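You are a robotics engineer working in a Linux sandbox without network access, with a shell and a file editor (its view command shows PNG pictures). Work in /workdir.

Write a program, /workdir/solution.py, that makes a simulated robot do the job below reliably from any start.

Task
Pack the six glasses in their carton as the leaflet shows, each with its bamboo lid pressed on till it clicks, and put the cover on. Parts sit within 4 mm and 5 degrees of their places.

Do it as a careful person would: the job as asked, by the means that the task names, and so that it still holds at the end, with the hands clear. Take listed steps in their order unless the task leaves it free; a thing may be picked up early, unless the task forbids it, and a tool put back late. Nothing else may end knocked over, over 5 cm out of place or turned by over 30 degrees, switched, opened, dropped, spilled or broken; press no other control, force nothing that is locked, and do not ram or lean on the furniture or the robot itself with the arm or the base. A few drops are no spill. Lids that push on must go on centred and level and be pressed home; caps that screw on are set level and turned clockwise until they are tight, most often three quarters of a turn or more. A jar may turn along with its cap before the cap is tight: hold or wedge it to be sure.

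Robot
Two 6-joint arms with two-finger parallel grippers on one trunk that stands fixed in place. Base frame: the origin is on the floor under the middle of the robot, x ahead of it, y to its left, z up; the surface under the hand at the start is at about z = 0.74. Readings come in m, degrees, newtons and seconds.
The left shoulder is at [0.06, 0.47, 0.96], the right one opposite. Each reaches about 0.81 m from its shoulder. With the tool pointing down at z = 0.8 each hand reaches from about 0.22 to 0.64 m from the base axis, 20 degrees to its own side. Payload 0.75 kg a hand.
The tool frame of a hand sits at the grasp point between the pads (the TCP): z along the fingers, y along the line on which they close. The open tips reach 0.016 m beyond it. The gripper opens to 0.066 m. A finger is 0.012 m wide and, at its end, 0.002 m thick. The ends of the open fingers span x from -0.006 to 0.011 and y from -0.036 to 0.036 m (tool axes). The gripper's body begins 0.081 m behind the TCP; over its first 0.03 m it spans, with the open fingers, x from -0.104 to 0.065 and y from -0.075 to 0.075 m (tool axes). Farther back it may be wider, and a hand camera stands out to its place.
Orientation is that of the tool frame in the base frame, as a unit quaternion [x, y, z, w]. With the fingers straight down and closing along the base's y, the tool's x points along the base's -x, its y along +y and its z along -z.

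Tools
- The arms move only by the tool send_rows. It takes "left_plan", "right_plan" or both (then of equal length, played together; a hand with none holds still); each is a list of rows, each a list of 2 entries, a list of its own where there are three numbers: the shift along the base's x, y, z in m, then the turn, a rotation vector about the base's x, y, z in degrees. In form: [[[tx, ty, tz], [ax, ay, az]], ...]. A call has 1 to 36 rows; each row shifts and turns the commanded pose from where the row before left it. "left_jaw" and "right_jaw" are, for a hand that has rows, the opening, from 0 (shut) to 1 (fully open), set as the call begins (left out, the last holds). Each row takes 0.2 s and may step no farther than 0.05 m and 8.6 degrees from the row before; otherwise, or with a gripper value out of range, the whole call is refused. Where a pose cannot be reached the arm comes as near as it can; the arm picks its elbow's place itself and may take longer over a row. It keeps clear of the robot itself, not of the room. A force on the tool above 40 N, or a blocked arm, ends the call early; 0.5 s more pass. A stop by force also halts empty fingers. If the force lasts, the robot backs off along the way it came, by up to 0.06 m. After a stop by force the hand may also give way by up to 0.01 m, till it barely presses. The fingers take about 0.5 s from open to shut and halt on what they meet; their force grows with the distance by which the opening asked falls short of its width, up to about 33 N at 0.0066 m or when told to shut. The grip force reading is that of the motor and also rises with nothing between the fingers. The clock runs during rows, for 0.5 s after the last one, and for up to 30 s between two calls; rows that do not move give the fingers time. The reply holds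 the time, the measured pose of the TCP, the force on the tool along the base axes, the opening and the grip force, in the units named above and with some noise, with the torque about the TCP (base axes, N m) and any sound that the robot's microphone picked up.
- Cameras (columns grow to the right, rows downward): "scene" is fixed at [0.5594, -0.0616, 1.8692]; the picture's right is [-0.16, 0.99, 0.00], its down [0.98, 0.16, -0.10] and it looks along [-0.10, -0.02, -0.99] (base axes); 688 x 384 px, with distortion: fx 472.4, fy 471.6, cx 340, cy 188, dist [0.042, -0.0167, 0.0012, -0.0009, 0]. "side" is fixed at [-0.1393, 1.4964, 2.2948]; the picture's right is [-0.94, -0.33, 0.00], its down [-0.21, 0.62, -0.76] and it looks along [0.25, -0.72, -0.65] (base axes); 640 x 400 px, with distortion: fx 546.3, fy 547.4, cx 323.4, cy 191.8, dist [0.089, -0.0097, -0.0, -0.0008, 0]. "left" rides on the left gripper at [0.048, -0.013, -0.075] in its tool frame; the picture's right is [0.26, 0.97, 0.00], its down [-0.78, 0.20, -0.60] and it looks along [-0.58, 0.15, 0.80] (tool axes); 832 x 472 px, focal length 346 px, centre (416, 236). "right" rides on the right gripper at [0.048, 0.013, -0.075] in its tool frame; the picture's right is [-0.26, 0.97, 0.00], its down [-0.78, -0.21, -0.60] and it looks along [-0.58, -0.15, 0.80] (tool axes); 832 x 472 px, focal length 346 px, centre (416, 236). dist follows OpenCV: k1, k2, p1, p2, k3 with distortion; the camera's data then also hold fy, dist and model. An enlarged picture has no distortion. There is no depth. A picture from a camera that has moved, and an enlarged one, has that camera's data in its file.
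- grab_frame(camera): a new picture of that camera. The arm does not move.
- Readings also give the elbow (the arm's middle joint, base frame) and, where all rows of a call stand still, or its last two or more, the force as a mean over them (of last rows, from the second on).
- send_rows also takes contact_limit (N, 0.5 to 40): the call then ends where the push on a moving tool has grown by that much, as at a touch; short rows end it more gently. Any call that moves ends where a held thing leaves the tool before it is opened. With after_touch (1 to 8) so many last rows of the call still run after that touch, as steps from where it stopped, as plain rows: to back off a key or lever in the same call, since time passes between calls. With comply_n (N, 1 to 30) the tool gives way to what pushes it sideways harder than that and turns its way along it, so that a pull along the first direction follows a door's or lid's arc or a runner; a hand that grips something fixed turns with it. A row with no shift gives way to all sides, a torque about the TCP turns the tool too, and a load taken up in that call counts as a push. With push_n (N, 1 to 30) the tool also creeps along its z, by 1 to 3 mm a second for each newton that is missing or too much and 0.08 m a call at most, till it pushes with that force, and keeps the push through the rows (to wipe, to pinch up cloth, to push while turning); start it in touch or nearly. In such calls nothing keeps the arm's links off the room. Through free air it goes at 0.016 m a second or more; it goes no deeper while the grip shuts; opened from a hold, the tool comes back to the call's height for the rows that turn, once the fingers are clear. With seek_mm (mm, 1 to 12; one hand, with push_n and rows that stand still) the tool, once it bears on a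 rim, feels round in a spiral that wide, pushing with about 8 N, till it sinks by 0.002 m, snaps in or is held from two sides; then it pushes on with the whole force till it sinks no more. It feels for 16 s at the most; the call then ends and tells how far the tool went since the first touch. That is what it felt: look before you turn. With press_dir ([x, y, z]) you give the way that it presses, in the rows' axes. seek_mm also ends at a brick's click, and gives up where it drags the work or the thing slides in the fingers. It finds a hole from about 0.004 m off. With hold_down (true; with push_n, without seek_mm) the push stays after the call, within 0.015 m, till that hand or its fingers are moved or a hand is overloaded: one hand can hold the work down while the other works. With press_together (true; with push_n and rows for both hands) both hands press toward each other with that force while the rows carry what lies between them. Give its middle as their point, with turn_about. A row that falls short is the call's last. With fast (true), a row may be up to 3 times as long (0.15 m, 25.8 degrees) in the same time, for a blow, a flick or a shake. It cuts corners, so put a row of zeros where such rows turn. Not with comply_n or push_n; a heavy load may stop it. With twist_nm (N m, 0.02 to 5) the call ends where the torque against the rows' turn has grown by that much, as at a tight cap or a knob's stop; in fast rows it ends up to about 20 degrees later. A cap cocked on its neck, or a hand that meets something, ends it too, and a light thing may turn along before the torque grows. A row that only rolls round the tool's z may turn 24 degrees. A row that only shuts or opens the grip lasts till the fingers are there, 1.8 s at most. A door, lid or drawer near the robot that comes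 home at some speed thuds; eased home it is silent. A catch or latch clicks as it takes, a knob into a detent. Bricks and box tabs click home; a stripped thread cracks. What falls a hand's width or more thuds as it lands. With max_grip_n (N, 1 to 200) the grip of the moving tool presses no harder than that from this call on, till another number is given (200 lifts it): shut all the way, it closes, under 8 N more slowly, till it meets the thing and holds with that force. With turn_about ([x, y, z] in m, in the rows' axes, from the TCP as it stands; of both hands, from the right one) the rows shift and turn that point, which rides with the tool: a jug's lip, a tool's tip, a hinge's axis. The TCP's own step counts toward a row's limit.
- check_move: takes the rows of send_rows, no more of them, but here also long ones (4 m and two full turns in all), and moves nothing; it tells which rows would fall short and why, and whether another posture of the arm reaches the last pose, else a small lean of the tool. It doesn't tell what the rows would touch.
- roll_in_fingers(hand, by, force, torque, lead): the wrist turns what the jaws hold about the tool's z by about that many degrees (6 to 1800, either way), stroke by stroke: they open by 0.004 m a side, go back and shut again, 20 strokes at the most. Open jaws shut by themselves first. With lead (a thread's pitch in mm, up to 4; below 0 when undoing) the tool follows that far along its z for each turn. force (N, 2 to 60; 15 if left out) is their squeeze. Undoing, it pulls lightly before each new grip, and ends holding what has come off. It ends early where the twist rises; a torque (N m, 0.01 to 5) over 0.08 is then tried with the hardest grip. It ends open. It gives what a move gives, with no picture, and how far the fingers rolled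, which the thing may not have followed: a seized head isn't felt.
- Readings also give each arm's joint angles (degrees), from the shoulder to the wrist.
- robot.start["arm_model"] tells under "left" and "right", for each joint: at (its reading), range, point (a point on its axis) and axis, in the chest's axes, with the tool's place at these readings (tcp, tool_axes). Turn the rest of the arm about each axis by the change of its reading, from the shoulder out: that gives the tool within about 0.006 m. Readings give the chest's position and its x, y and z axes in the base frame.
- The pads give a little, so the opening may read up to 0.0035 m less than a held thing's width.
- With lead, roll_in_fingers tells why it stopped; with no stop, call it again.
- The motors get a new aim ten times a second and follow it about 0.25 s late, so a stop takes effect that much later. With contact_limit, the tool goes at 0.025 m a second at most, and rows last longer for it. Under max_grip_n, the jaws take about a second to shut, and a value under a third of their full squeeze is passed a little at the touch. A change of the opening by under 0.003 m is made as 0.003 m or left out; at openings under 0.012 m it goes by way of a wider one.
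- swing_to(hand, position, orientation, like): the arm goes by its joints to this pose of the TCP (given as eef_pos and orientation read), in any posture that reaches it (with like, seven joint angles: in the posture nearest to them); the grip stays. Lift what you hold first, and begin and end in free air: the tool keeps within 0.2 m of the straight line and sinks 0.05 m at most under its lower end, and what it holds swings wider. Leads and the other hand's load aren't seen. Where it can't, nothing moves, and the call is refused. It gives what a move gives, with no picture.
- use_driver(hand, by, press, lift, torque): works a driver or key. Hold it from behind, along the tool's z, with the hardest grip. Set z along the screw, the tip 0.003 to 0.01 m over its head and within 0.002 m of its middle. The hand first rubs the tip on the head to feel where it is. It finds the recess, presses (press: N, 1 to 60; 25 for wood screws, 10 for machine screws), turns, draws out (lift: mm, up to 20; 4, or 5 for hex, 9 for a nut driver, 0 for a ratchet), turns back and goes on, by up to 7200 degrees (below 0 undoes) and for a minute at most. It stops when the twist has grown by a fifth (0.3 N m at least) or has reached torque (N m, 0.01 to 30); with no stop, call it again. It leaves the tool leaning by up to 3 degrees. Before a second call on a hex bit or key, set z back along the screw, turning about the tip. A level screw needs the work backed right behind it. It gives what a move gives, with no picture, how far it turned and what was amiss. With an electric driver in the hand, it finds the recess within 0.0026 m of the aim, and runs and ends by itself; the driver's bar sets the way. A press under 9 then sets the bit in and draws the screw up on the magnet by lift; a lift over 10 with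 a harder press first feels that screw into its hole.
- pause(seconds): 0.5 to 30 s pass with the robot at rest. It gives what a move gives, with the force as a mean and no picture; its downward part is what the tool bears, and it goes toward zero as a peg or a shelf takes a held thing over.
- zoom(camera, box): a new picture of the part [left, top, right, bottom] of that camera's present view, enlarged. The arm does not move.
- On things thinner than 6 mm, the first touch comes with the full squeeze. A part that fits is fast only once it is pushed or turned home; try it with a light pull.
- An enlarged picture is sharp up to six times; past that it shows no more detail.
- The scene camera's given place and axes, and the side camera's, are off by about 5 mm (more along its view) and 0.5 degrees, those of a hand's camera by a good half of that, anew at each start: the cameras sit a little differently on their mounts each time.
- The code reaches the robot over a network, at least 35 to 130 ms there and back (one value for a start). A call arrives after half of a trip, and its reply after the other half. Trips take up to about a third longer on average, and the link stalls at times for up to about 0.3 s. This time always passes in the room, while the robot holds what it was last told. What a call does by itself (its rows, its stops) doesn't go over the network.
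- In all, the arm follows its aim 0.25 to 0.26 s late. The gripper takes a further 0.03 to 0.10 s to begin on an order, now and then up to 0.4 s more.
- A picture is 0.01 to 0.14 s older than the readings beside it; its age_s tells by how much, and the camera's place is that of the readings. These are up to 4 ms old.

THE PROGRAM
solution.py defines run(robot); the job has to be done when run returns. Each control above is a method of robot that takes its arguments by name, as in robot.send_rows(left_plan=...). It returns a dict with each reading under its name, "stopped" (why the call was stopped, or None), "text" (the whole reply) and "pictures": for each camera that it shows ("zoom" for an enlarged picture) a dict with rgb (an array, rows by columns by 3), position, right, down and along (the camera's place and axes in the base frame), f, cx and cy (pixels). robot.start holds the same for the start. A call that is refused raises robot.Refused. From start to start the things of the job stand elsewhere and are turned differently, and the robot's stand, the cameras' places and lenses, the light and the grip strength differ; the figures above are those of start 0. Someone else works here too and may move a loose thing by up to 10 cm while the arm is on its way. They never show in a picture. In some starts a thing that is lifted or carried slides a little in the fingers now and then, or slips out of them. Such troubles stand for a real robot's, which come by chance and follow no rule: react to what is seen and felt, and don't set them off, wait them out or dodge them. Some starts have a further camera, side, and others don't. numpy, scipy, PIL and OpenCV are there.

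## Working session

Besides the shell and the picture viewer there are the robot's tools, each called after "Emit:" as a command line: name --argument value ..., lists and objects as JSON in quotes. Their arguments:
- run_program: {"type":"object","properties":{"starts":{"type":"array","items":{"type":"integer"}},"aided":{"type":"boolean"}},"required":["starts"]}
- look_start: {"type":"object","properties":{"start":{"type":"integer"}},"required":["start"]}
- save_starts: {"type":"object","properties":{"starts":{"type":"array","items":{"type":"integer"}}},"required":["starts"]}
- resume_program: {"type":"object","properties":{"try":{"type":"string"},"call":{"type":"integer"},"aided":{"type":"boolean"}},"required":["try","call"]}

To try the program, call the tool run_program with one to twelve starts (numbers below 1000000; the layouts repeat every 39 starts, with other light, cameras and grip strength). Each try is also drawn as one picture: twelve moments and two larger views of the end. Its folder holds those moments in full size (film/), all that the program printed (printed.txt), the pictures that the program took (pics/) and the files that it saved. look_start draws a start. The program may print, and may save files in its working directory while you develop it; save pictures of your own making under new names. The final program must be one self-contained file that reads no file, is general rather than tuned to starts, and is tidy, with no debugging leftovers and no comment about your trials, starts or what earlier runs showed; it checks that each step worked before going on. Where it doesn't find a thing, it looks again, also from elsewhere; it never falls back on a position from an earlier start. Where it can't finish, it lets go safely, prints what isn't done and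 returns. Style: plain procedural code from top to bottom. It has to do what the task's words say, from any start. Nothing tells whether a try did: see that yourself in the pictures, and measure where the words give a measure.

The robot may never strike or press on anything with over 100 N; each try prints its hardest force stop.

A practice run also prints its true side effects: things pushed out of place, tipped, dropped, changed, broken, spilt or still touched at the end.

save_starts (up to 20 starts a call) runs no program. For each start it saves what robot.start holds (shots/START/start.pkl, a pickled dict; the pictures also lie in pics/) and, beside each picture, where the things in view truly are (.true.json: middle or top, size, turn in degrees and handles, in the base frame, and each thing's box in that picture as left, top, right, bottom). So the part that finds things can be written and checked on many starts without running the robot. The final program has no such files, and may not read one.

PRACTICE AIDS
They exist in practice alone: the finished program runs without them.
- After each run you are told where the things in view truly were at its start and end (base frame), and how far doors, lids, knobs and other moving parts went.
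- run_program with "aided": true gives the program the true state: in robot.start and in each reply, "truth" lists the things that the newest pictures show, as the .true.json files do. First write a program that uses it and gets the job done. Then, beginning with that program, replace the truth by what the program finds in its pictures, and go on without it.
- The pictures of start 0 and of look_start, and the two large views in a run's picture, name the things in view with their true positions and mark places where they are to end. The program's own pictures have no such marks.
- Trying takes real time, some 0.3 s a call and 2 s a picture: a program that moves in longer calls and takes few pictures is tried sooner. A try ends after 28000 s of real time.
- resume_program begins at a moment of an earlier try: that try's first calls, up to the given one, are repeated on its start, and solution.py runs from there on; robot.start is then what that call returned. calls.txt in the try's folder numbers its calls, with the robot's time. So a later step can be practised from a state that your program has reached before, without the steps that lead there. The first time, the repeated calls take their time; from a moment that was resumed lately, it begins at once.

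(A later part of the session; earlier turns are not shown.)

```bash
cd /workdir; ls; ls src dev; wc -l src/*.py dev/*.py; cat src/a_base.py src/b_shapes.py
```

```text
dev
pics
runs
sheet.py
shots
solution.py
src
start0
summ.py
t1.py
v
dev:
a5.py
a6.py
a7.py
a8.py
b1.py
b2.py
b3.py
b4.py
b5.py
devlog.py
e1.py
e2.py
e3.py
e4.py
e5.py
e6.py
e7.py
kin.py
lib.py
mot.py
util.py
vis0.py

src:
a_base.py
b_shapes.py
c_filter.py
d_vision.py
e_search.py
f_motion.py
  126 src/a_base.py
  138 src/b_shapes.py
  122 src/c_filter.py
  178 src/d_vision.py
   36 src/e_search.py
  116 src/f_motion.py
   23 dev/a5.py
   12 dev/a6.py
   29 dev/a7.py
   20 dev/a8.py
   14 dev/b1.py
   25 dev/b2.py
   51 dev/b3.py
   18 dev/b4.py
   69 dev/b5.py
   11 dev/devlog.py
   27 dev/e1.py
   18 dev/e2.py
   41 dev/e3.py
   18 dev/e4.py
   30 dev/e5.py
   25 dev/e6.py
   20 dev/e7.py
   42 dev/kin.py
   28 dev/lib.py
   48 dev/mot.py
   23 dev/util.py
  102 dev/vis0.py
 1410 total
"""Packs the dividers, straws, brush and six lidded glasses into the carton and puts the cover on.

Every thing has an edge model. Each picture is fitted to these models, and one Kalman filter keeps the
poses of the things together with the errors of the cameras and of the arms' joint readings.
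Lengths are in metres and angles in degrees, but for the models' measures, which are in millimetres.
"""
from functools import lru_cache

import cv2
import numpy as np
from scipy.spatial import ConvexHull
from scipy.spatial.transform import Rotation

TABLE_Z = 0.740
TRAY_Z = 0.745
SIDE = {"left": 1, "right": -1}
OTHER = {"left": "right", "right": "left"}
MM = 0.001

STATE = {}      # the robot, its last readings and commands, the filter
THINGS = {}     # name -> kind, shape, parent frame, pose in that frame, place in the filter


class Unfinished(Exception):
    """The job cannot be carried on."""


# ---------------------------------------------------------------- poses

def turn(vector):
    """Rotation matrix of a rotation vector in radians."""
    return cv2.Rodrigues(np.asarray(vector, float))[0]


def turn_vector(matrix):
    return Rotation.from_matrix(matrix).as_rotvec()


def about_y(angle):
    return turn([0, np.radians(angle), 0])


def about_z(angle):
    return turn([0, 0, np.radians(angle)])


def pose(rotation=np.eye(3), position=(0, 0, 0)):
    result = np.eye(4)
    result[:3, :3] = rotation
    result[:3, 3] = position
    return result


def inverse(frame):
    return pose(frame[:3, :3].T, -frame[:3, :3].T @ frame[:3, 3])


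def apply(frame, points):
    return np.asarray(points) @ frame[:3, :3].T + frame[:3, 3]


def raised(frame, height):
    return pose(frame[:3, :3], frame[:3, 3] + [0, 0, height])


def heading(vector):
    return np.degrees(np.arctan2(vector[1], vector[0]))


def lean(frame):
    """Angle between a frame's z axis and the vertical."""
    return np.degrees(np.arccos(np.clip(frame[2, 2], -1, 1)))


def apart(a, b):
    """Distance and angle between two poses."""
    return (np.linalg.norm(a[:3, 3] - b[:3, 3]),
            np.degrees(np.linalg.norm(turn_vector(a[:3, :3].T @ b[:3, :3]))))


def tool_pose(position, yaw=0.0, tilt=0.0):
    """Fingers down, then tilted toward the heading yaw; they close across that heading."""
    return pose(about_z(yaw) @ about_y(-tilt) @ np.diag([-1.0, 1.0, -1.0]), position)


# ---------------------------------------------------------------- arm kinematics

UPPER_ARM = np.array([0.06, 0.0, 0.3])
FOREARM = 0.3
HAND = 0.2


def shoulder(hand):
    return np.array([0.06, 0.47 * SIDE[hand], 0.96])


def chain(hand, joints):
    """Tool pose, and a point and the direction of each of the six axes."""
    sign = -SIDE[hand]
    waist = about_z(sign * joints[0])
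    upper = waist @ about_y(joints[1])
    fore = upper @ about_y(joints[2])
    rolled = fore @ about_z(sign * joints[3])
    bent = rolled @ about_y(joints[4])
    start = shoulder(hand)
    elbow = start + upper @ UPPER_ARM
    wrist = elbow + FOREARM * fore[:, 2]
    tool = pose(bent @ about_z(sign * joints[5]), wrist + HAND * bent[:, 2])
    axes = [sign * waist[:, 2], waist[:, 1], upper[:, 1], sign * fore[:, 2], rolled[:, 1], sign * bent[:, 2]]
    return tool, np.array([start, start, elbow, wrist, wrist, wrist]), np.array(axes)


def joints_for(hand, tool):
    """Joint angles with the elbow up; out of reach, the arm is stretched toward the pose."""
    sign = -SIDE[hand]
    wrist = tool[:3, 3] - HAND * tool[:3, 2] - shoulder(hand)
    upper, slant = np.linalg.norm(UPPER_ARM), np.arctan2(UPPER_ARM[0], UPPER_ARM[2])
    bend = np.arccos(np.clip((wrist @ wrist - upper ** 2 - FOREARM ** 2) / (2 * upper * FOREARM), -1, 1))
    lift = (np.arctan2(np.hypot(wrist[0], wrist[1]), wrist[2])
            - np.arctan2(FOREARM * np.sin(bend), upper + FOREARM * np.cos(bend)))
    rest = (about_z(heading(wrist)) @ about_y(np.degrees(lift + bend))).T @ tool[:3, :3]
    return np.degrees([sign * np.arctan2(wrist[1], wrist[0]), lift - slant, bend + slant,
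                       sign * np.arctan2(rest[1, 2], rest[0, 2]), np.arccos(np.clip(rest[2, 2], -1, 1)),
                       sign * np.arctan2(rest[2, 1], -rest[2, 0])])


# ---------------------------------------------------------------- models of the things

CARD = (175, 140, 100)
CARD_IN_SHADE = (125, 100, 70)
GREEN_CARD = (75, 135, 105)
TABLE_GREEN = (85, 125, 105)
BLUE = (52, 85, 150)
WHITE = (215, 215, 220)
ORANGE = (230, 105, 55)
BAMBOO = (195, 180, 110)
BLACK = (30, 30, 33)
FLOOR_GREY = (52, 54, 54)


def solid(corners, colour, sharp=True):
    """A convex body with sample points on its edges. Only sharp bodies are matched with pictures."""
    corners = np.array(corners, float) * MM
    hull = ConvexHull(corners)
    samples = []
    for face, (triangle, neighbours) in enumerate(zip(hull.simplices, hull.neighbors)):
        for k, other in enumerate(neighbours):
            normal_a, normal_b = hull.equations[face, :3], hull.equations[other, :3]
            if other > face and normal_a @ normal_b < 0.99999:
                a, b = corners[np.delete(triangle, k)]
                length = np.linalg.norm(b - a)
                count = int(np.clip(length / (2.5 * MM), 1, 80))
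                points = a + np.outer(np.arange(count) + 0.5, b - a) / count
                samples.append(np.c_[points, np.tile(np.r_[(b - a) / length, normal_a, normal_b], (count, 1))])
    centre = (corners.min(0) + corners.max(0)) / 2
    return dict(planes=np.unique(hull.equations.round(7), axis=0), samples=np.vstack(samples), corners=corners,
                centre=centre, radius=np.linalg.norm(corners - centre, axis=1).max(),
                colour=colour, sharp=sharp)


def block(xs, ys, zs, colour, sharp=True):
    return solid([(x, y, z) for x in xs for y in ys for z in zs], colour, sharp)


def plate(outline, colour):
    return solid([(x, y, z) for x, z in outline for y in (-1.5, 1.5)], colour)


def lathed(profile, colour, sharp=True):
    angles = np.radians(np.arange(0, 360, 7.5))
    return solid([(r * np.cos(a), r * np.sin(a), z) for r, z in profile for a in angles], colour, sharp)


def walls(inner_x, inner_y, thickness, height, colour):
    x, y = inner_x + thickness, inner_y + thickness
    return ([block((s * inner_x, s * x), (-y, y), (0, height), colour) for s in (1, -1)]
            + [block((-x, x), (s * inner_y, s * y), (0, height), colour) for s in (1, -1)])


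def shape_of(solids):
    sharp = [s["samples"] for s in solids if s["sharp"]]
    corners = np.vstack([s["corners"] for s in solids])
    return dict(solids=solids, edges=np.vstack(sharp) if sharp else np.zeros((0, 12)), corners=corners,
                points=np.vstack([corners] + [s["samples"][::2, :3] for s in solids]),
                radius=np.linalg.norm(corners, axis=1).max())


def carton_solids():
    ribs = [block((s * 93, s * 89), (y, y + 3), (3, 55), CARD, False) for s in (1, -1) for y in (-18.5, -11.5)]
    ribs += [block((x + d, x + d + 3), (-75, -71), (3, 30), CARD, False) for x in (31.5, -31.5) for d in (-5, 2)]
    return (walls(93, 75, 3, 78, CARD) + walls(93, 75, 7.5, 55, CARD) + ribs
            + [block((-95, 95), (48, 51), (0, 78), CARD), block((64, 67), (49, 77), (0, 78), CARD),
               block((-95, 95), (-77, 77), (0, 3), CARD_IN_SHADE, False)])


def long_divider_solids():
    solids = [plate([(x * s, z) for x, z in ((90, 0), (92, 2), (92, 40)) for s in (1, -1)], CARD),
              plate([(x * s, z) for x, z in ((29.3, 30), (29.3, 76), (25.5, 80)) for s in (1, -1)], CARD)]
    return solids + [plate([(s * x, z) for x, z in ((33.7, 30), (33.7, 76), (37.5, 80), (90, 80), (92, 78), (92, 30))],
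                           CARD) for s in (1, -1)]


def short_divider_solids():
    solids = [plate([(x * s, z) for x, z in ((60.5, 40), (60.5, 78), (58.5, 80)) for s in (1, -1)], CARD)]
    return solids + [plate([(s * x, z) for x, z in ((2.2, 50), (2.2, 4), (6, 0), (58.5, 0), (60.5, 2), (60.5, 50))],
                           CARD) for s in (1, -1)]


def cover_solids():
    return ([block((-100.5, 100.5), (-82.5, 82.5), (0, 80), CARD), block((-45, 45), (-8, 8), (94, 102.5), WHITE, False)]
            + [block((s * 35, s * 45), (-8, 8), (78, 96), WHITE, False) for s in (1, -1)])


def glass_shape():
    """Glass hides nothing; what shows of it is the dark ring of its rim."""
    shape = shape_of([lathed([(26, 0), (28, 2), (28, 99), (26.5, 103), (26.5, 112)], None, False)])
    a = np.radians(np.arange(0, 360, 3))
    ring = np.c_[GLASS_RIM[0] * np.cos(a), GLASS_RIM[0] * np.sin(a), GLASS_RIM[1] + 0 * a] * MM
    up, out = np.tile([0, 0, 1], (len(a), 1)), np.c_[np.cos(a), np.sin(a), 0 * a]
    shape["edges"] = np.c_[ring, np.cross(up, out), up, out]
    return shape


FINGER = [(-1.6, 0, 15.5), (8, 0, 15.5), (-1.2, 2.4, 15.5), (8, 2.4, 15.5),
          (-21.2, 5.3, -40), (19.5, 5.3, -40), (-17, 25.5, -40), (19.5, 25.5, -40)]


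@lru_cache(maxsize=None)
def gripper_shape(opening):
    """The hand in its tool frame; the opening is in millimetres."""
    solids = [block((-18, 20), (-75, 75), (-111, -81), BLACK, False),
              block((-25, 25), (-25, 25), (-215, -105), BLACK, False),
              block((-104, -20), (-28, 28), (-155, -92), BLACK, False),
              block((20, 66), (-32, 32), (-112, -74), BLACK, False)]
    for s in (1, -1):
        solids.append(solid([(x, s * (y + opening / 2), z) for x, y, z in FINGER], BLACK))
        solids.append(solid([(x, s * (y + opening / 2), z) for y in (5, 28) for x, z in
                             ((-23, -38), (22, -38), (33, -56), (33, -82), (-30, -82), (-30, -58))], BLACK, False))
    return shape_of(solids)


GLASS_RIM = (25.5, 111.0)

# shape; height of the top face; colour weights that set this face off; turn after which it looks the same
KINDS = {
    "tray": dict(shape=shape_of(walls(171, 151, 4, 13, BLUE) + [block((-173, 173), (-153, 153), (0, 5), BLUE, False)]),
                 top=13, tint=(0, -1, 1), period=180, count=2),
    "carton": dict(shape=shape_of(carton_solids()), top=78, tint=(1, 0, 0), period=360, count=1),
    "cover": dict(shape=shape_of(cover_solids()), top=80, tint=(1, 0, 0), period=180, count=1),
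    "straw box": dict(shape=shape_of([block((-76, 76), (-10, 10), (0, 100), GREEN_CARD)]),
                      top=100, tint=(0, 1, 0), period=180, count=1),
    "long divider": dict(shape=shape_of(long_divider_solids()), top=80, tint=(1, 0, 0), period=180, count=1),
    "short divider": dict(shape=shape_of(short_divider_solids()), top=80, tint=(1, 0, 0), period=180, count=2),
    "brush tube": dict(shape=shape_of([lathed([(10, 0), (10, 100)], ORANGE),
                                       lathed([(10.5, 98), (10.5, 111), (9.7, 112)], WHITE)]),
                       top=112, tint=(1, 0, 0), period=0, count=1),
    "lid": dict(shape=shape_of([lathed([(27.5, 8), (27.5, 16), (26.5, 17)], BAMBOO),
                                lathed([(24, 0), (24, 9)], FLOOR_GREY, False),
                                lathed([(4.5, 16), (4.5, 17.05)], BLACK, False)]),
                top=17, tint=(1, 0, 0), period=0, count=6),
    "glass": dict(shape=glass_shape(), top=GLASS_RIM[1], tint=(1, 1, 1), period=0, count=6),
}
```

```bash
cd /workdir; cat src/c_filter.py src/d_vision.py
```

```text
# ---------------------------------------------------------------- the filter

def spread(shift, angle):
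    """Six standard deviations from millimetres and degrees, each one number or three."""
    return np.r_[np.broadcast_to(shift, 3) * MM, np.radians(np.broadcast_to(angle, 3))]


def new_slot(sigma):
    """Adds six errors to the filter and returns their place in it."""
    size = len(STATE["mean"])
    STATE["mean"] = np.r_[STATE["mean"], np.zeros(6)]
    STATE["cov"] = np.pad(STATE["cov"], (0, 6))
    slot = slice(size, size + 6)
    STATE["cov"][slot, slot] = np.diag(sigma ** 2)
    return slot


def forget(slot, sigma, keep=0.0):
    """Lets errors fade to the share keep, and makes up for the rest with fresh doubt."""
    STATE["mean"][slot] *= keep
    STATE["cov"][slot, :] *= keep
    STATE["cov"][:, slot] *= keep
    STATE["cov"][slot, slot] += (1 - keep ** 2) * np.diag(sigma ** 2)


def doubt(name, shift, angle):
    slot = THINGS[name]["slot"]
    STATE["cov"][slot, slot] += np.diag(spread(shift, angle) ** 2)


def add_thing(name, kind, base, sigma, parent=None):
    slot = THINGS[name]["slot"] if name in THINGS else new_slot(sigma)
    forget(slot, sigma)
    THINGS[name] = dict(kind=kind, shape=KINDS[kind]["shape"] if kind in KINDS else None,
                        parent=parent, base=base, slot=slot, known=True)


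def offset(slot):
    error = STATE["mean"][slot]
    return pose(turn(error[3:]), error[:3])


def true_joints(hand):
    return STATE["joints"][hand] + np.degrees(STATE["mean"][STATE["joint slot"][hand]])


def place(name):
    """The best estimate of a thing's pose in the base frame."""
    thing = THINGS[name]
    if name in SIDE:
        return chain(name, true_joints(name))[0] @ offset(thing["slot"])
    local = thing["base"] @ offset(thing["slot"])
    return place(thing["parent"]) @ local if thing["parent"] else local


def frame_twists(frame, point):
    """How a point shifts and turns, in base axes, with small errors in the axes of a frame."""
    axes = frame[:3, :3]
    return np.block([[axes, np.cross(axes.T, point - frame[:3, 3]).T], [np.zeros((3, 3)), axes]])


def twists(name, point):
    """How a point that rides with a thing shifts and turns with each error in the filter."""
    if name is None:
        return np.zeros((6, len(STATE["mean"])))
    result = twists(THINGS[name]["parent"], point)
    result[:, THINGS[name]["slot"]] = frame_twists(place(name), point)
    if name in SIDE:
        _, pivots, axes = chain(name, true_joints(name))
        result[:, STATE["joint slot"][name]] = np.c_[np.cross(axes, point - pivots), axes].T
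    return result


def attach(name, parent):
    """From now on the thing rides with parent: a hand, another thing or, with None, the table."""
    thing, frame = THINGS[name], place(name)
    change = np.eye(len(STATE["mean"]))
    change[thing["slot"]] = (frame_twists(frame, frame[:3, 3]).T
                             @ (twists(name, frame[:3, 3]) - twists(parent, frame[:3, 3])))
    STATE["cov"] = change @ STATE["cov"] @ change.T
    STATE["mean"][thing["slot"]] = 0
    thing.update(parent=parent, base=inverse(place(parent)) @ frame if parent else frame)


def take_readings(reply):
    """Notes where the arms are read to be. What the joint offsets leave unexplained fades as they move."""
    STATE["reply"] = reply
    for hand in SIDE:
        read = pose(Rotation.from_quat(reply[hand + "_orientation"]).as_matrix(), reply[hand + "_eef_pos"])
        joints = joints_for(hand, read)
        travel = np.abs(joints - STATE["joints"].get(hand, joints)).max()
        forget(THINGS[hand]["slot"], spread(0.4, 0.15), np.exp(-travel / 20))
        slot = STATE["joint slot"][hand]
        STATE["cov"][slot, slot] += np.eye(6) * np.radians(0.004) ** 2 * travel
        STATE["read"][hand], STATE["joints"][hand] = read, joints
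        THINGS[hand]["shape"] = gripper_shape(round(reply[hand + "_width"] / MM * 2) / 2)


def camera_pose(picture):
    axes = np.array([picture["right"], picture["down"], picture["along"]]).T
    return pose(Rotation.from_matrix(axes).as_matrix(), picture["position"])


def start_filter(robot):
    STATE.clear()
    THINGS.clear()
    STATE.update(robot=robot, mean=np.zeros(0), cov=np.zeros((0, 0)), joints={}, read={}, lens={},
                 random=np.random.default_rng(0))
    STATE["jitter"] = new_slot(spread(1, 1))
    STATE["joint slot"] = {hand: new_slot(np.radians([0.7, 0.8, 0.8, 2.2, 1.5, 2.2])) for hand in SIDE}
    for hand in SIDE:
        add_thing(hand, "hand", None, spread(0.4, 0.15))
    take_readings(robot.start)
    for camera, picture in robot.start["pictures"].items():
        STATE["lens"][camera] = picture
        if camera in SIDE:
            mount = inverse(STATE["read"][camera]) @ camera_pose(picture)
            add_thing(camera + " camera", "camera", mount, spread((2.2, 2.2, 4), 0.22), camera)
        else:
            add_thing(camera + " camera", "camera", camera_pose(picture), spread((5, 5, 10), 0.5))


# ---------------------------------------------------------------- fitting a model to a picture

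def project(picture, camera, points):
    local = apply(inverse(camera), points)
    depth = np.maximum(local[:, 2:], 0.005)
    return local[:, :2] / depth * picture["f"] + [picture["cx"] - 0.5, picture["cy"] - 0.5]


def sample(picture, pixels):
    """Log colours at pixels; their differences do not depend on exposure or colour cast."""
    if "log" not in picture:
        picture["log"] = np.log(cv2.GaussianBlur(picture["rgb"].astype(np.float32), (0, 0), 0.6) + 12)
    pixels = np.clip(pixels, -10, 10000).astype(np.float32)
    return cv2.remap(picture["log"], pixels[..., 0], pixels[..., 1], cv2.INTER_LINEAR, borderMode=cv2.BORDER_REPLICATE)


def arm_shape(hand, joints):
    _, pivots, axes = chain(hand, joints)
    links = []
    for a, b, across, half in ((pivots[1], pivots[2], axes[1], 0.045), (pivots[2], pivots[3], axes[2], 0.035)):
        over = np.cross(across, b - a) / np.linalg.norm(b - a)
        links.append(solid([(end + half * (i * across + j * over)) / MM
                            for end in (a, b) for i in (1, -1) for j in (1, -1)], BLACK, False))
    return shape_of(links)


def bodies():
    """Pose and solid of everything that can hide an edge or lie behind it."""
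    result = []
    for name, thing in THINGS.items():
        if thing["shape"] and thing["known"]:
            frame = place(name)
            result += [(frame, s) for s in thing["shape"]["solids"] if s["colour"]]
    return result + [(np.eye(4), s) for hand in SIDE for s in arm_shape(hand, true_joints(hand))["solids"]]


def cast(eye, rays):
    """Distance to the first body on each ray, and the log colour expected there in light from above."""
    depth = np.full(len(rays), 9.0)
    colour = np.tile(np.array(FLOOR_GREY, float), (len(rays), 1))
    for frame, body in bodies():
        toward = apply(frame, body["centre"]) - eye
        cone = toward @ toward - body["radius"] ** 2
        near = np.flatnonzero(rays @ toward > (np.sqrt(cone) if cone > 0 else -9))
        if len(near) == 0:
            continue
        normals = body["planes"][:, :3] @ frame[:3, :3].T
        slope = rays[near] @ normals.T + 1e-12
        reach = (normals @ (frame[:3, 3] - eye) - body["planes"][:, 3]) / slope
        entries = np.where(slope < 0, reach, -9)
        entry = entries.max(1)
        hit = (entry > 0) & (entry < np.where(slope > 0, reach, 9).min(1)) & (entry < depth[near])
        light = 0.45 + 0.55 * np.maximum(normals[entries[hit].argmax(1), 2], 0)
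        depth[near[hit]] = entry[hit]
        colour[near[hit]] = np.outer(light, body["colour"])
    return depth, np.log(colour + 12)


def expected_edges(name, picture):
    """The edge samples of a thing that should show: points, pixels, normals and colour steps."""
    frame, camera = place(name) @ offset(STATE["jitter"]), place(picture["camera"])
    eye = camera[:3, 3]
    edges = THINGS[name]["shape"]["edges"]
    view = apply(inverse(frame), eye) - edges[:, :3]
    front_a, front_b = (view * edges[:, 6:9]).sum(1) > 0, (view * edges[:, 9:]).sum(1) > 0
    crease = (edges[:, 6:9] * edges[:, 9:]).sum(1) < 0.9
    edges = edges[np.where(crease, front_a | front_b, front_a != front_b)]
    pixels = project(picture, camera, apply(frame, edges[:, :3]))
    edges = edges[((pixels > 3) & (pixels < np.array(picture["rgb"].shape[1::-1]) - 4)).all(1)]
    edges = edges[::len(edges) // 700 + 1]
    points = apply(frame, edges[:, :3])
    pixels = project(picture, camera, points)
    along = project(picture, camera, points + 1e-5 * edges[:, 3:6] @ frame[:3, :3].T) - pixels
    normals = along[:, ::-1] * [-1, 1] / (np.linalg.norm(along, axis=1, keepdims=True) + 1e-12)
    probes = np.vstack([pixels, pixels + 1.5 * normals, pixels - 1.5 * normals])
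    rays = np.c_[(probes - [picture["cx"] - 0.5, picture["cy"] - 0.5]) / picture["f"], np.ones(len(probes))]
    rays = rays @ camera[:3, :3].T / np.linalg.norm(rays, axis=1, keepdims=True)
    depth, colour = cast(eye, rays)
    depth, colour = depth.reshape(3, -1), colour.reshape(3, -1, 3)
    distance = np.linalg.norm(points - eye, axis=1)
    steps = colour[1] - colour[2]
    shows = (depth[0] > distance - 0.7 * MM) & (depth.min(0) > distance - 15 * MM)
    if THINGS[name]["kind"] != "glass":
        shows &= np.linalg.norm(steps, axis=1) > 0.4
    return points[shows], pixels[shows], normals[shows], steps[shows]


def seen_edges(picture, pixels, normals, steps, reach, ring_width):
    """Offsets along the normals, and weights, of the best matches in the picture for each edge sample."""
    gap = ring_width or 1
    offsets = np.arange(-reach - gap, reach + gap + 1)
    lines = pixels[:, None] + offsets[:, None] * normals[:, None]
    tangents = (normals[:, ::-1] * [1, -1])[:, None]
    profile = sum(sample(picture, lines + k * tangents) for k in (-1.3, 0, 1.3)) / 3
    after, before = profile[:, 2 * gap:], profile[:, :-2 * gap]
    if ring_width:
        middle = profile[:, gap:-gap].mean(2)
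        signal = (after.mean(2) + before.mean(2)) / 2 - middle
        weight = (np.minimum(after.mean(2), before.mean(2)) - middle - 0.03) / 0.15
    else:
        size = np.linalg.norm(steps, axis=1)[:, None]
        signal = np.einsum("ijk,ik->ij", after - before, steps) / size
        agreement = signal / (np.linalg.norm(after - before, axis=2) + 1e-6)
        weight = np.minimum((signal - 0.06) / (0.15 * size), (agreement - 0.3) / 0.4)
    left, centre, right = signal[:, :-2], signal[:, 1:-1], signal[:, 2:]
    weight = np.clip(weight[:, 1:-1], 0, 1) * ((centre >= left) & (centre > right))
    where = offsets[gap + 1:-gap - 1] + 0.5 * (left - right) / np.minimum(left - 2 * centre + right, -1e-6)
    best = np.argsort(-weight * (1 + centre), axis=1)[:, :min(2 + reach // 4, 8)]
    return np.take_along_axis(where, best, 1), np.take_along_axis(weight, best, 1)


def align(slopes, where, weight, centre, cov, blur, tries):
    """The small motion that best lays the edges on their matches, annealed from many starting guesses."""
    firmness = np.linalg.inv(cov)
    share = min(1.0, 60 / len(slopes))
    guesses = np.zeros((tries, 6))
    guesses[1:] = centre + 1.3 * STATE["random"].standard_normal((tries - 1, 6)) @ np.linalg.cholesky(cov).T
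    products = (slopes[:, :, None] * slopes[:, None]).reshape(-1, 36)
    while True:
        for _ in range(2):
            near = weight * np.exp(-0.5 * ((where - (guesses @ slopes.T)[:, :, None]) / blur) ** 2)
            total = near.sum(2)
            trust = share / blur ** 2 / (total + 0.15)
            information = ((trust * total) @ products).reshape(-1, 6, 6)
            pull = (trust * (near * where).sum(2)) @ slopes + firmness @ centre
            guesses = np.linalg.solve(information + firmness, pull[..., None])[..., 0]
        surprise = np.einsum("ij,jk,ik->i", guesses - centre, firmness, guesses - centre)
        order = np.argsort(surprise / 2 - share * np.log(total + 0.15).sum(1))
        if blur <= 0.6:
            return guesses[order[0]], information[order[0]], surprise[order[0]]
        guesses = guesses[order[:len(order) // 2 + 1]]
        blur = max(0.6, 0.65 * blur)


def fit(name, picture, least=0.55):
    """Fits a thing to a picture and, if the share least of its edges match, corrects the filter.

    Returns that share, or None where too little of the thing is in view.
    """
    kind = THINGS[name]["kind"]
    forget(STATE["jitter"], spread(2, 0.5) if kind == "tray" else spread(0.15, 0.1))
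    prior, cov = STATE["mean"].copy(), STATE["cov"]
    for stage in range(3):
        points, pixels, normals, steps = expected_edges(name, picture)
        if len(points) < 16:
            STATE["mean"] = prior
            return None
        frame, camera = place(name), place(picture["camera"])
        pivot = points.mean(0)
        relative = twists(name, pivot) - twists(picture["camera"], pivot)
        relative[:, STATE["jitter"]] = frame_twists(frame, pivot)
        relative_cov = relative @ cov @ relative.T
        shifts = np.array([((project(picture, camera, points + 1e-6 * axis) - pixels) * normals).sum(1)
                           for axis in np.eye(3)]).T / 1e-6
        slopes = np.c_[shifts, np.cross(points - pivot, shifts)]
        doubt_px = np.sqrt(np.percentile(np.einsum("ij,jk,ik->i", slopes, relative_cov, slopes), 90))
        reach = int(min(3.5 * doubt_px + 4, (70, 8, 4)[stage]))
        ring_width = int(np.median(np.linalg.norm(shifts, axis=1)) * 1.3 * MM + 1.5) if kind == "glass" else 0
        where, weight = seen_edges(picture, pixels, normals, steps, reach, ring_width)
        centre = relative @ (prior - STATE["mean"])
        tries = int(np.clip(8 * doubt_px, 1, 120)) if stage == 0 else 1
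        blur = np.clip(doubt_px / 2, 1.2, (6, 2, 1.2)[stage])
        some = slice(None, None, 1 + (len(points) * tries) // 20000)
        motion, information, surprise = align(slopes[some], where[some], weight[some], centre, relative_cov, blur, tries)
        gain = cov @ relative.T @ np.linalg.inv(relative_cov)
        STATE["mean"] = prior + gain @ (motion - centre)
    share = (weight * (np.abs(where - (slopes @ motion)[:, None]) < 1.2)).max(1).mean()
    STATE["last fit"] = (len(points), share, surprise, doubt_px)  # DEV
    if share < least or surprise > 40:
        STATE["mean"] = prior
        return share if surprise <= 40 else 0.0
    remaining = np.linalg.inv(np.linalg.inv(relative_cov) + information)
    STATE["cov"] = cov - gain @ (relative_cov - remaining) @ gain.T
    STATE["cov"] = (STATE["cov"] + STATE["cov"].T) / 2
    STATE["mean"][STATE["jitter"]] = 0
    return share
```

```bash
cd /workdir; cat src/e_search.py src/f_motion.py dev/devlog.py dev/lib.py dev/e6.py
```

```text
# ---------------------------------------------------------------- taking pictures and searching them

def zoomed(camera, box):
    picture = STATE["robot"].zoom(camera=camera, box=[int(round(b)) for b in box])["pictures"]["zoom"]
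    return dict(picture, camera=camera + " camera")


def wide_picture(camera, low, high):
    """A sharp picture of the table between the corners low and high, pieced together from enlargements."""
    lens, frame = STATE["lens"][camera], place(camera + " camera")
    size = np.array(lens["rgb"].shape[1::-1])
    corners = np.array([(x, y, z) for x in (low[0], high[0]) for y in (low[1], high[1]) for z in (TABLE_Z, 0.86)])
    outline = cv2.convexHull(project(lens, frame, corners).astype(np.float32))[:, 0]
    first, last = np.clip(outline.min(0), 0, size), np.clip(outline.max(0), 0, size)
    scale = np.clip(np.linalg.norm(corners.mean(0) - frame[:3, 3]) / lens["f"] / (0.9 * MM), 1.5, 6)
    piece = size / scale
    last = np.minimum(np.maximum(last, first + piece), size)
    first = np.minimum(first, last - piece)
    result = dict(camera=camera + " camera", f=scale * lens["f"],
                  cx=scale * (lens["cx"] - first[0]), cy=scale * (lens["cy"] - first[1]))
    canvas = np.zeros((*(scale * (last - first))[::-1].astype(int), 3), np.uint8)
    lefts, tops = (np.linspace(a, b - p, int(np.ceil((b - a - p) / (0.92 * p) - 1e-6)) + 1)
                   for a, b, p in zip(first, last, piece))
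    for corner in [np.array([left, top]) for top in tops for left in lefts]:
        box = (corner + piece * np.array([(0, 0), (1, 0), (1, 1), (0, 1)])).astype(np.float32)
        if cv2.intersectConvexConvex(outline, box)[0] > 0:
            part = zoomed(camera, [*corner, *(corner + piece)])
            k = result["f"] / part["f"]
            warp = np.array([[k, 0, result["cx"] - 0.5 - k * (part["cx"] - 0.5)],
                             [0, k, result["cy"] - 0.5 - k * (part["cy"] - 0.5)]])
            cv2.warpAffine(part["rgb"], warp, canvas.shape[1::-1], canvas, cv2.INTER_CUBIC, cv2.BORDER_TRANSPARENT)
    result["rgb"] = canvas
    note("picture", result)  # DEV
    return result


# ---------------------------------------------------------------- moving the arms

def call(control, **arguments):
    reply = getattr(STATE["robot"], control)(**arguments)
    take_readings(reply)
    note("call", control, arguments, reply)  # DEV
    return reply


def start_servo():
    """Per joint: how far the command has to lead for the arm's weight, and by how much more to beat friction."""
    STATE["command"] = {hand: STATE["read"][hand] for hand in SIDE}
    STATE["lead"] = {hand: np.array([[0, -0.4, 0, 0, 0, 0], [0.1, 0.8, 0.35, 0.2, 0.35, 0.25]]).T for hand in SIDE}
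    STATE["lead cov"] = {hand: np.tile(np.diag([0.4, 0.15]) ** 2, (6, 1, 1)) for hand in SIDE}


def read_joints_for(hand, tool):
    """What the joints will read when the tool truly is at this pose."""
    return (joints_for(hand, tool @ inverse(offset(THINGS[hand]["slot"])))
            - np.degrees(STATE["mean"][STATE["joint slot"][hand]]))


def play(hand, commands, **options):
    """Commands one set of joint angles after the other. Returns why it was stopped, or None."""
    rows, last = [], STATE["command"][hand]
    for joints in commands:
        goal = chain(hand, joints)[0]
        distance, angle = apart(last, goal)
        count = int(max(distance / 0.048, angle / 8.4)) + 1
        rows += count * [[((goal[:3, 3] - last[:3, 3]) / count).tolist(),
                          (np.degrees(turn_vector(goal[:3, :3] @ last[:3, :3].T)) / count).tolist()]]
        last = goal
    STATE["command"][hand] = last
    for first in range(0, len(rows), 36):
        stopped = call("send_rows", **{hand + "_plan": rows[first:first + 36]}, **options)["stopped"]
        if stopped:
            STATE["command"][hand] = chain(hand, STATE["joints"][hand] + STATE["lead"][hand][:, 0])[0]
            STATE["lead cov"][hand][:, 0, 0] += 0.4 ** 2
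            return stopped
    return None


def learn_lead(hand, direction, shortfall):
    for joint in np.flatnonzero(np.abs(direction) > 0.9):
        cov, row = STATE["lead cov"][hand][joint], np.array([1, direction[joint]])
        gain = cov @ row / (row @ cov @ row + 0.05 ** 2)
        STATE["lead"][hand][joint] += gain * np.clip(shortfall[joint], -1, 1)
        cov += np.diag([0.03, 0.02]) ** 2 - np.outer(gain, row @ cov)
    STATE["lead"][hand][:, 1] = np.maximum(STATE["lead"][hand][:, 1], 0.03)


def between(a, b, share):
    rotation = turn(share * turn_vector(b[:3, :3] @ a[:3, :3].T)) @ a[:3, :3]
    return pose(rotation, a[:3, 3] + share * (b[:3, 3] - a[:3, 3]))


def eased(count):
    steps = np.arange(1, count + 1) / count
    return 0.5 * steps + 0.25 * (1 - np.cos(np.pi * steps))


def glide(hand, goal, step=0.012, free=True, **options):
    """Moves in a straight line, leading each joint by its friction, and ends with the joints at rest.

    With free, nothing is expected to touch, and what is left of the way corrects the leads.
    """
    start = place(hand)
    distance, angle = apart(start, goal)
    count = int(max(distance / step, angle / (250 * step))) + 1
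    path = np.array([STATE["joints"][hand]] + [read_joints_for(hand, between(start, goal, s)) for s in eased(count)])
    directions = np.tanh(np.diff(path, axis=0) / 0.025)
    weight, friction = STATE["lead"][hand].T
    commands = list(path[1:] + weight + friction * directions)
    commands = [path[0] + weight + friction * directions[0]] * (count > 1) + commands
    STATE["lead cov"][hand][:, 0, 0] += (0.5 * distance) ** 2
    stopped = play(hand, commands + [commands[-1]] * 2 + [path[-1] + weight], **options)
    if free and not stopped:
        learn_lead(hand, directions[-1], path[-1] - STATE["joints"][hand])
    return stopped


def settle(hand, goal, within=0.4 * MM):
    """Brings the tool to the goal in free air, correcting until it is that near."""
    for _ in range(6):
        distance, angle = apart(place(hand), goal)
        if distance < within and angle < 500 * within:
            return True
        if glide(hand, goal):
            return False
    return apart(place(hand), goal)[0] < 3 * within


def route(hand, start, goal):
    """Poses on an arc of the joints from start to goal that does not sag under the straight line."""
    a, b = joints_for(hand, start), joints_for(hand, goal)
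    distance = apart(start, goal)[0]
    result = []
    for share in eased(int(max(distance / 0.032, np.abs(b - a).max() / 6)) + 1):
        tool = chain(hand, a + share * (b - a))[0]
        result.append(raised(tool, max(0, start[2, 3] + share * (goal[2, 3] - start[2, 3]) - tool[2, 3])))
    return result


def travel(hand, poses, **options):
    """Goes quickly through the poses, and ends within some millimetres of the last."""
    path = [read_joints_for(hand, tool) + STATE["lead"][hand][:, 0] for tool in poses]
    STATE["lead cov"][hand][:, 0, 0] += (0.5 * apart(place(hand), poses[-1])[0]) ** 2
    return play(hand, path + path[-1:], **options)


def set_jaw(hand, opening, force=200):
    rows = [[[0, 0, 0], [0, 0, 0]]]
    call("send_rows", **{hand + "_plan": rows, hand + "_jaw": float(np.clip(opening / 0.066, 0, 1))}, max_grip_n=force)
    return STATE["reply"][hand + "_width"]


import pickle, time
LOG=[]
def note(what,*a):
    if what=='call': LOG.append(('call',a[0],{k:v for k,v in a[1].items() if 'plan' not in k},{k:v for k,v in a[2].items() if k not in('pictures','text')}))
    elif what=='picture':
        p={k:v for k,v in a[0].items() if k!='log'}
        LOG.append(('pic',p,{k:v for k,v in STATE['reply'].items() if k not in('pictures','text')},snapshot()))
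    else: LOG.append((what,*a))
def snapshot():
    return dict(mean=STATE['mean'].copy(),cov=STATE['cov'].astype(np.float32),joints=dict(STATE['joints']),read=dict(STATE['read']),things={n:{k:v for k,v in t.items() if k!='shape'} for n,t in THINGS.items()},table=STATE.get('table'))
def save(): pickle.dump((STATE['robot'].start,LOG),open('log.pkl','wb'))
import glob,pickle,sys,time,types,os
for f in sorted(glob.glob('/workdir/src/[a-z]_*.py')): exec(compile(open(f).read(),f,'exec'))
np.set_printoptions(precision=3,suppress=True,linewidth=190)
def load(d): return pickle.load(open(d+'/log.pkl','rb'))
KN={'six-cell carton':'carton','carton cover':'cover','small can glass':'glass','small bamboo lid':'lid'}
def true_pose(t): return pose(about_z(t['yaw']),[*t['centre'][:2],t['foot_top_z'][0]])
def from_truth(st,sig=None):
    n={}
    for t in st['truth']:
        k=KN.get(t['name'],t['name']); n[k]=n.get(k,0)+1
        add_thing(k if KINDS[k]['count']==1 else f'{k} {n[k]}',k,true_pose(t),spread((.4,.4,.05),(.02,.02,.4)) if sig is None else sig)
def draw(picture,names,sc=1,gamma=1):
    im=cv2.resize((255*(picture['rgb'][:,:,::-1]/255.)**gamma).astype(np.uint8),None,fx=sc,fy=sc,interpolation=cv2.INTER_CUBIC)
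    for name in names:
        X,u,n,s=expected_edges(name,picture)
        if len(X)==0: continue
        rw=int(picture['f']/np.linalg.norm(X[0]-place(picture['camera'])[:3,3])*1.3*MM+1.5) if THINGS[name]['kind']=='glass' else 0
        wh,w=seen_edges(picture,u,n,s,4,rw); ok=(w*(np.abs(wh)<1.2)).max(1)>0.3
        for p,o in zip(u,ok): cv2.circle(im,tuple(np.round(((p+0.5)*sc-0.5)*8).astype(int)),6,(0,255,0) if o else (0,0,255),-1,cv2.LINE_AA,3)
    return im
def tile(ims,cols,out='/workdir/v/a.png',sc=1):
    h=max(i.shape[0] for i in ims); w=max(i.shape[1] for i in ims); rows=(len(ims)+cols-1)//cols
    S=np.zeros((rows*h,cols*w,3),np.uint8)
    for k,i in enumerate(ims): r,c=divmod(k,cols); S[r*h:r*h+i.shape[0],c*w:c*w+i.shape[1]]=i
    cv2.imwrite(out,S if sc==1 else cv2.resize(S,None,fx=sc,fy=sc,interpolation=cv2.INTER_AREA))
def note(*a): pass
def add_table(x0=230):
    KINDS['table']=dict(shape=shape_of([block((x0,1000),(-800,600),(700,740),TABLE_GREEN,False)])); add_thing('table','table',np.eye(4),spread(.01,.001))
def run(robot):
    start_filter(robot); start_servo()
    try:
        for h in SIDE:
            P=tool_pose([0.22,0.72*SIDE[h],1.08],0)
            a=raised(place(h),max(0,1.05-place(h)[2,3]))
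            travel(h,route(h,place(h),a)+route(h,a,P))
            r=call('swing_to',hand=h,position=P[:3,3].tolist(),orientation=Rotation.from_matrix(P[:3,:3]).as_quat().tolist()); STATE['command'][h]=P
            print(h,r['time'],np.round(STATE['joints'][h]-joints_for(h,P),2))
        wide_picture('scene',(0.15,-0.72),(0.9,0.62))
        if SERVO:
          rng=np.random.default_rng(0)
          for h,G in (('right',tool_pose([0.36,-0.04,0.96],0)),('left',tool_pose([0.40,-0.04,0.98],-45,25))):
            travel(h,route(h,place(h),G))
            for k in range(14):
                g=raised(G,-0.025*(k-7)) if 7<k<12 else G@pose(turn(rng.normal(0,.01,3)),rng.normal(0,.002,3))
                o=[]
                for i in range(1 if 7<k<12 else 3):
                    glide(h,g,step=0.006); e=place(h)
                    o.append('%s %.2f'%(np.round((e[:3,3]-g[:3,3])*1e3,1),apart(e,g)[1]))
                print(h,k,*o)
            print(STATE['lead'][h].T.round(2)); a=place(h); call('pause',seconds=10); print('creep',(place(h)-a)[:3,3]*1e3,STATE['reply']['time'])
            travel(h,route(h,place(h),tool_pose([0.22,0.72*SIDE[h],1.08],0)))
    finally: save()
SERVO=1
```

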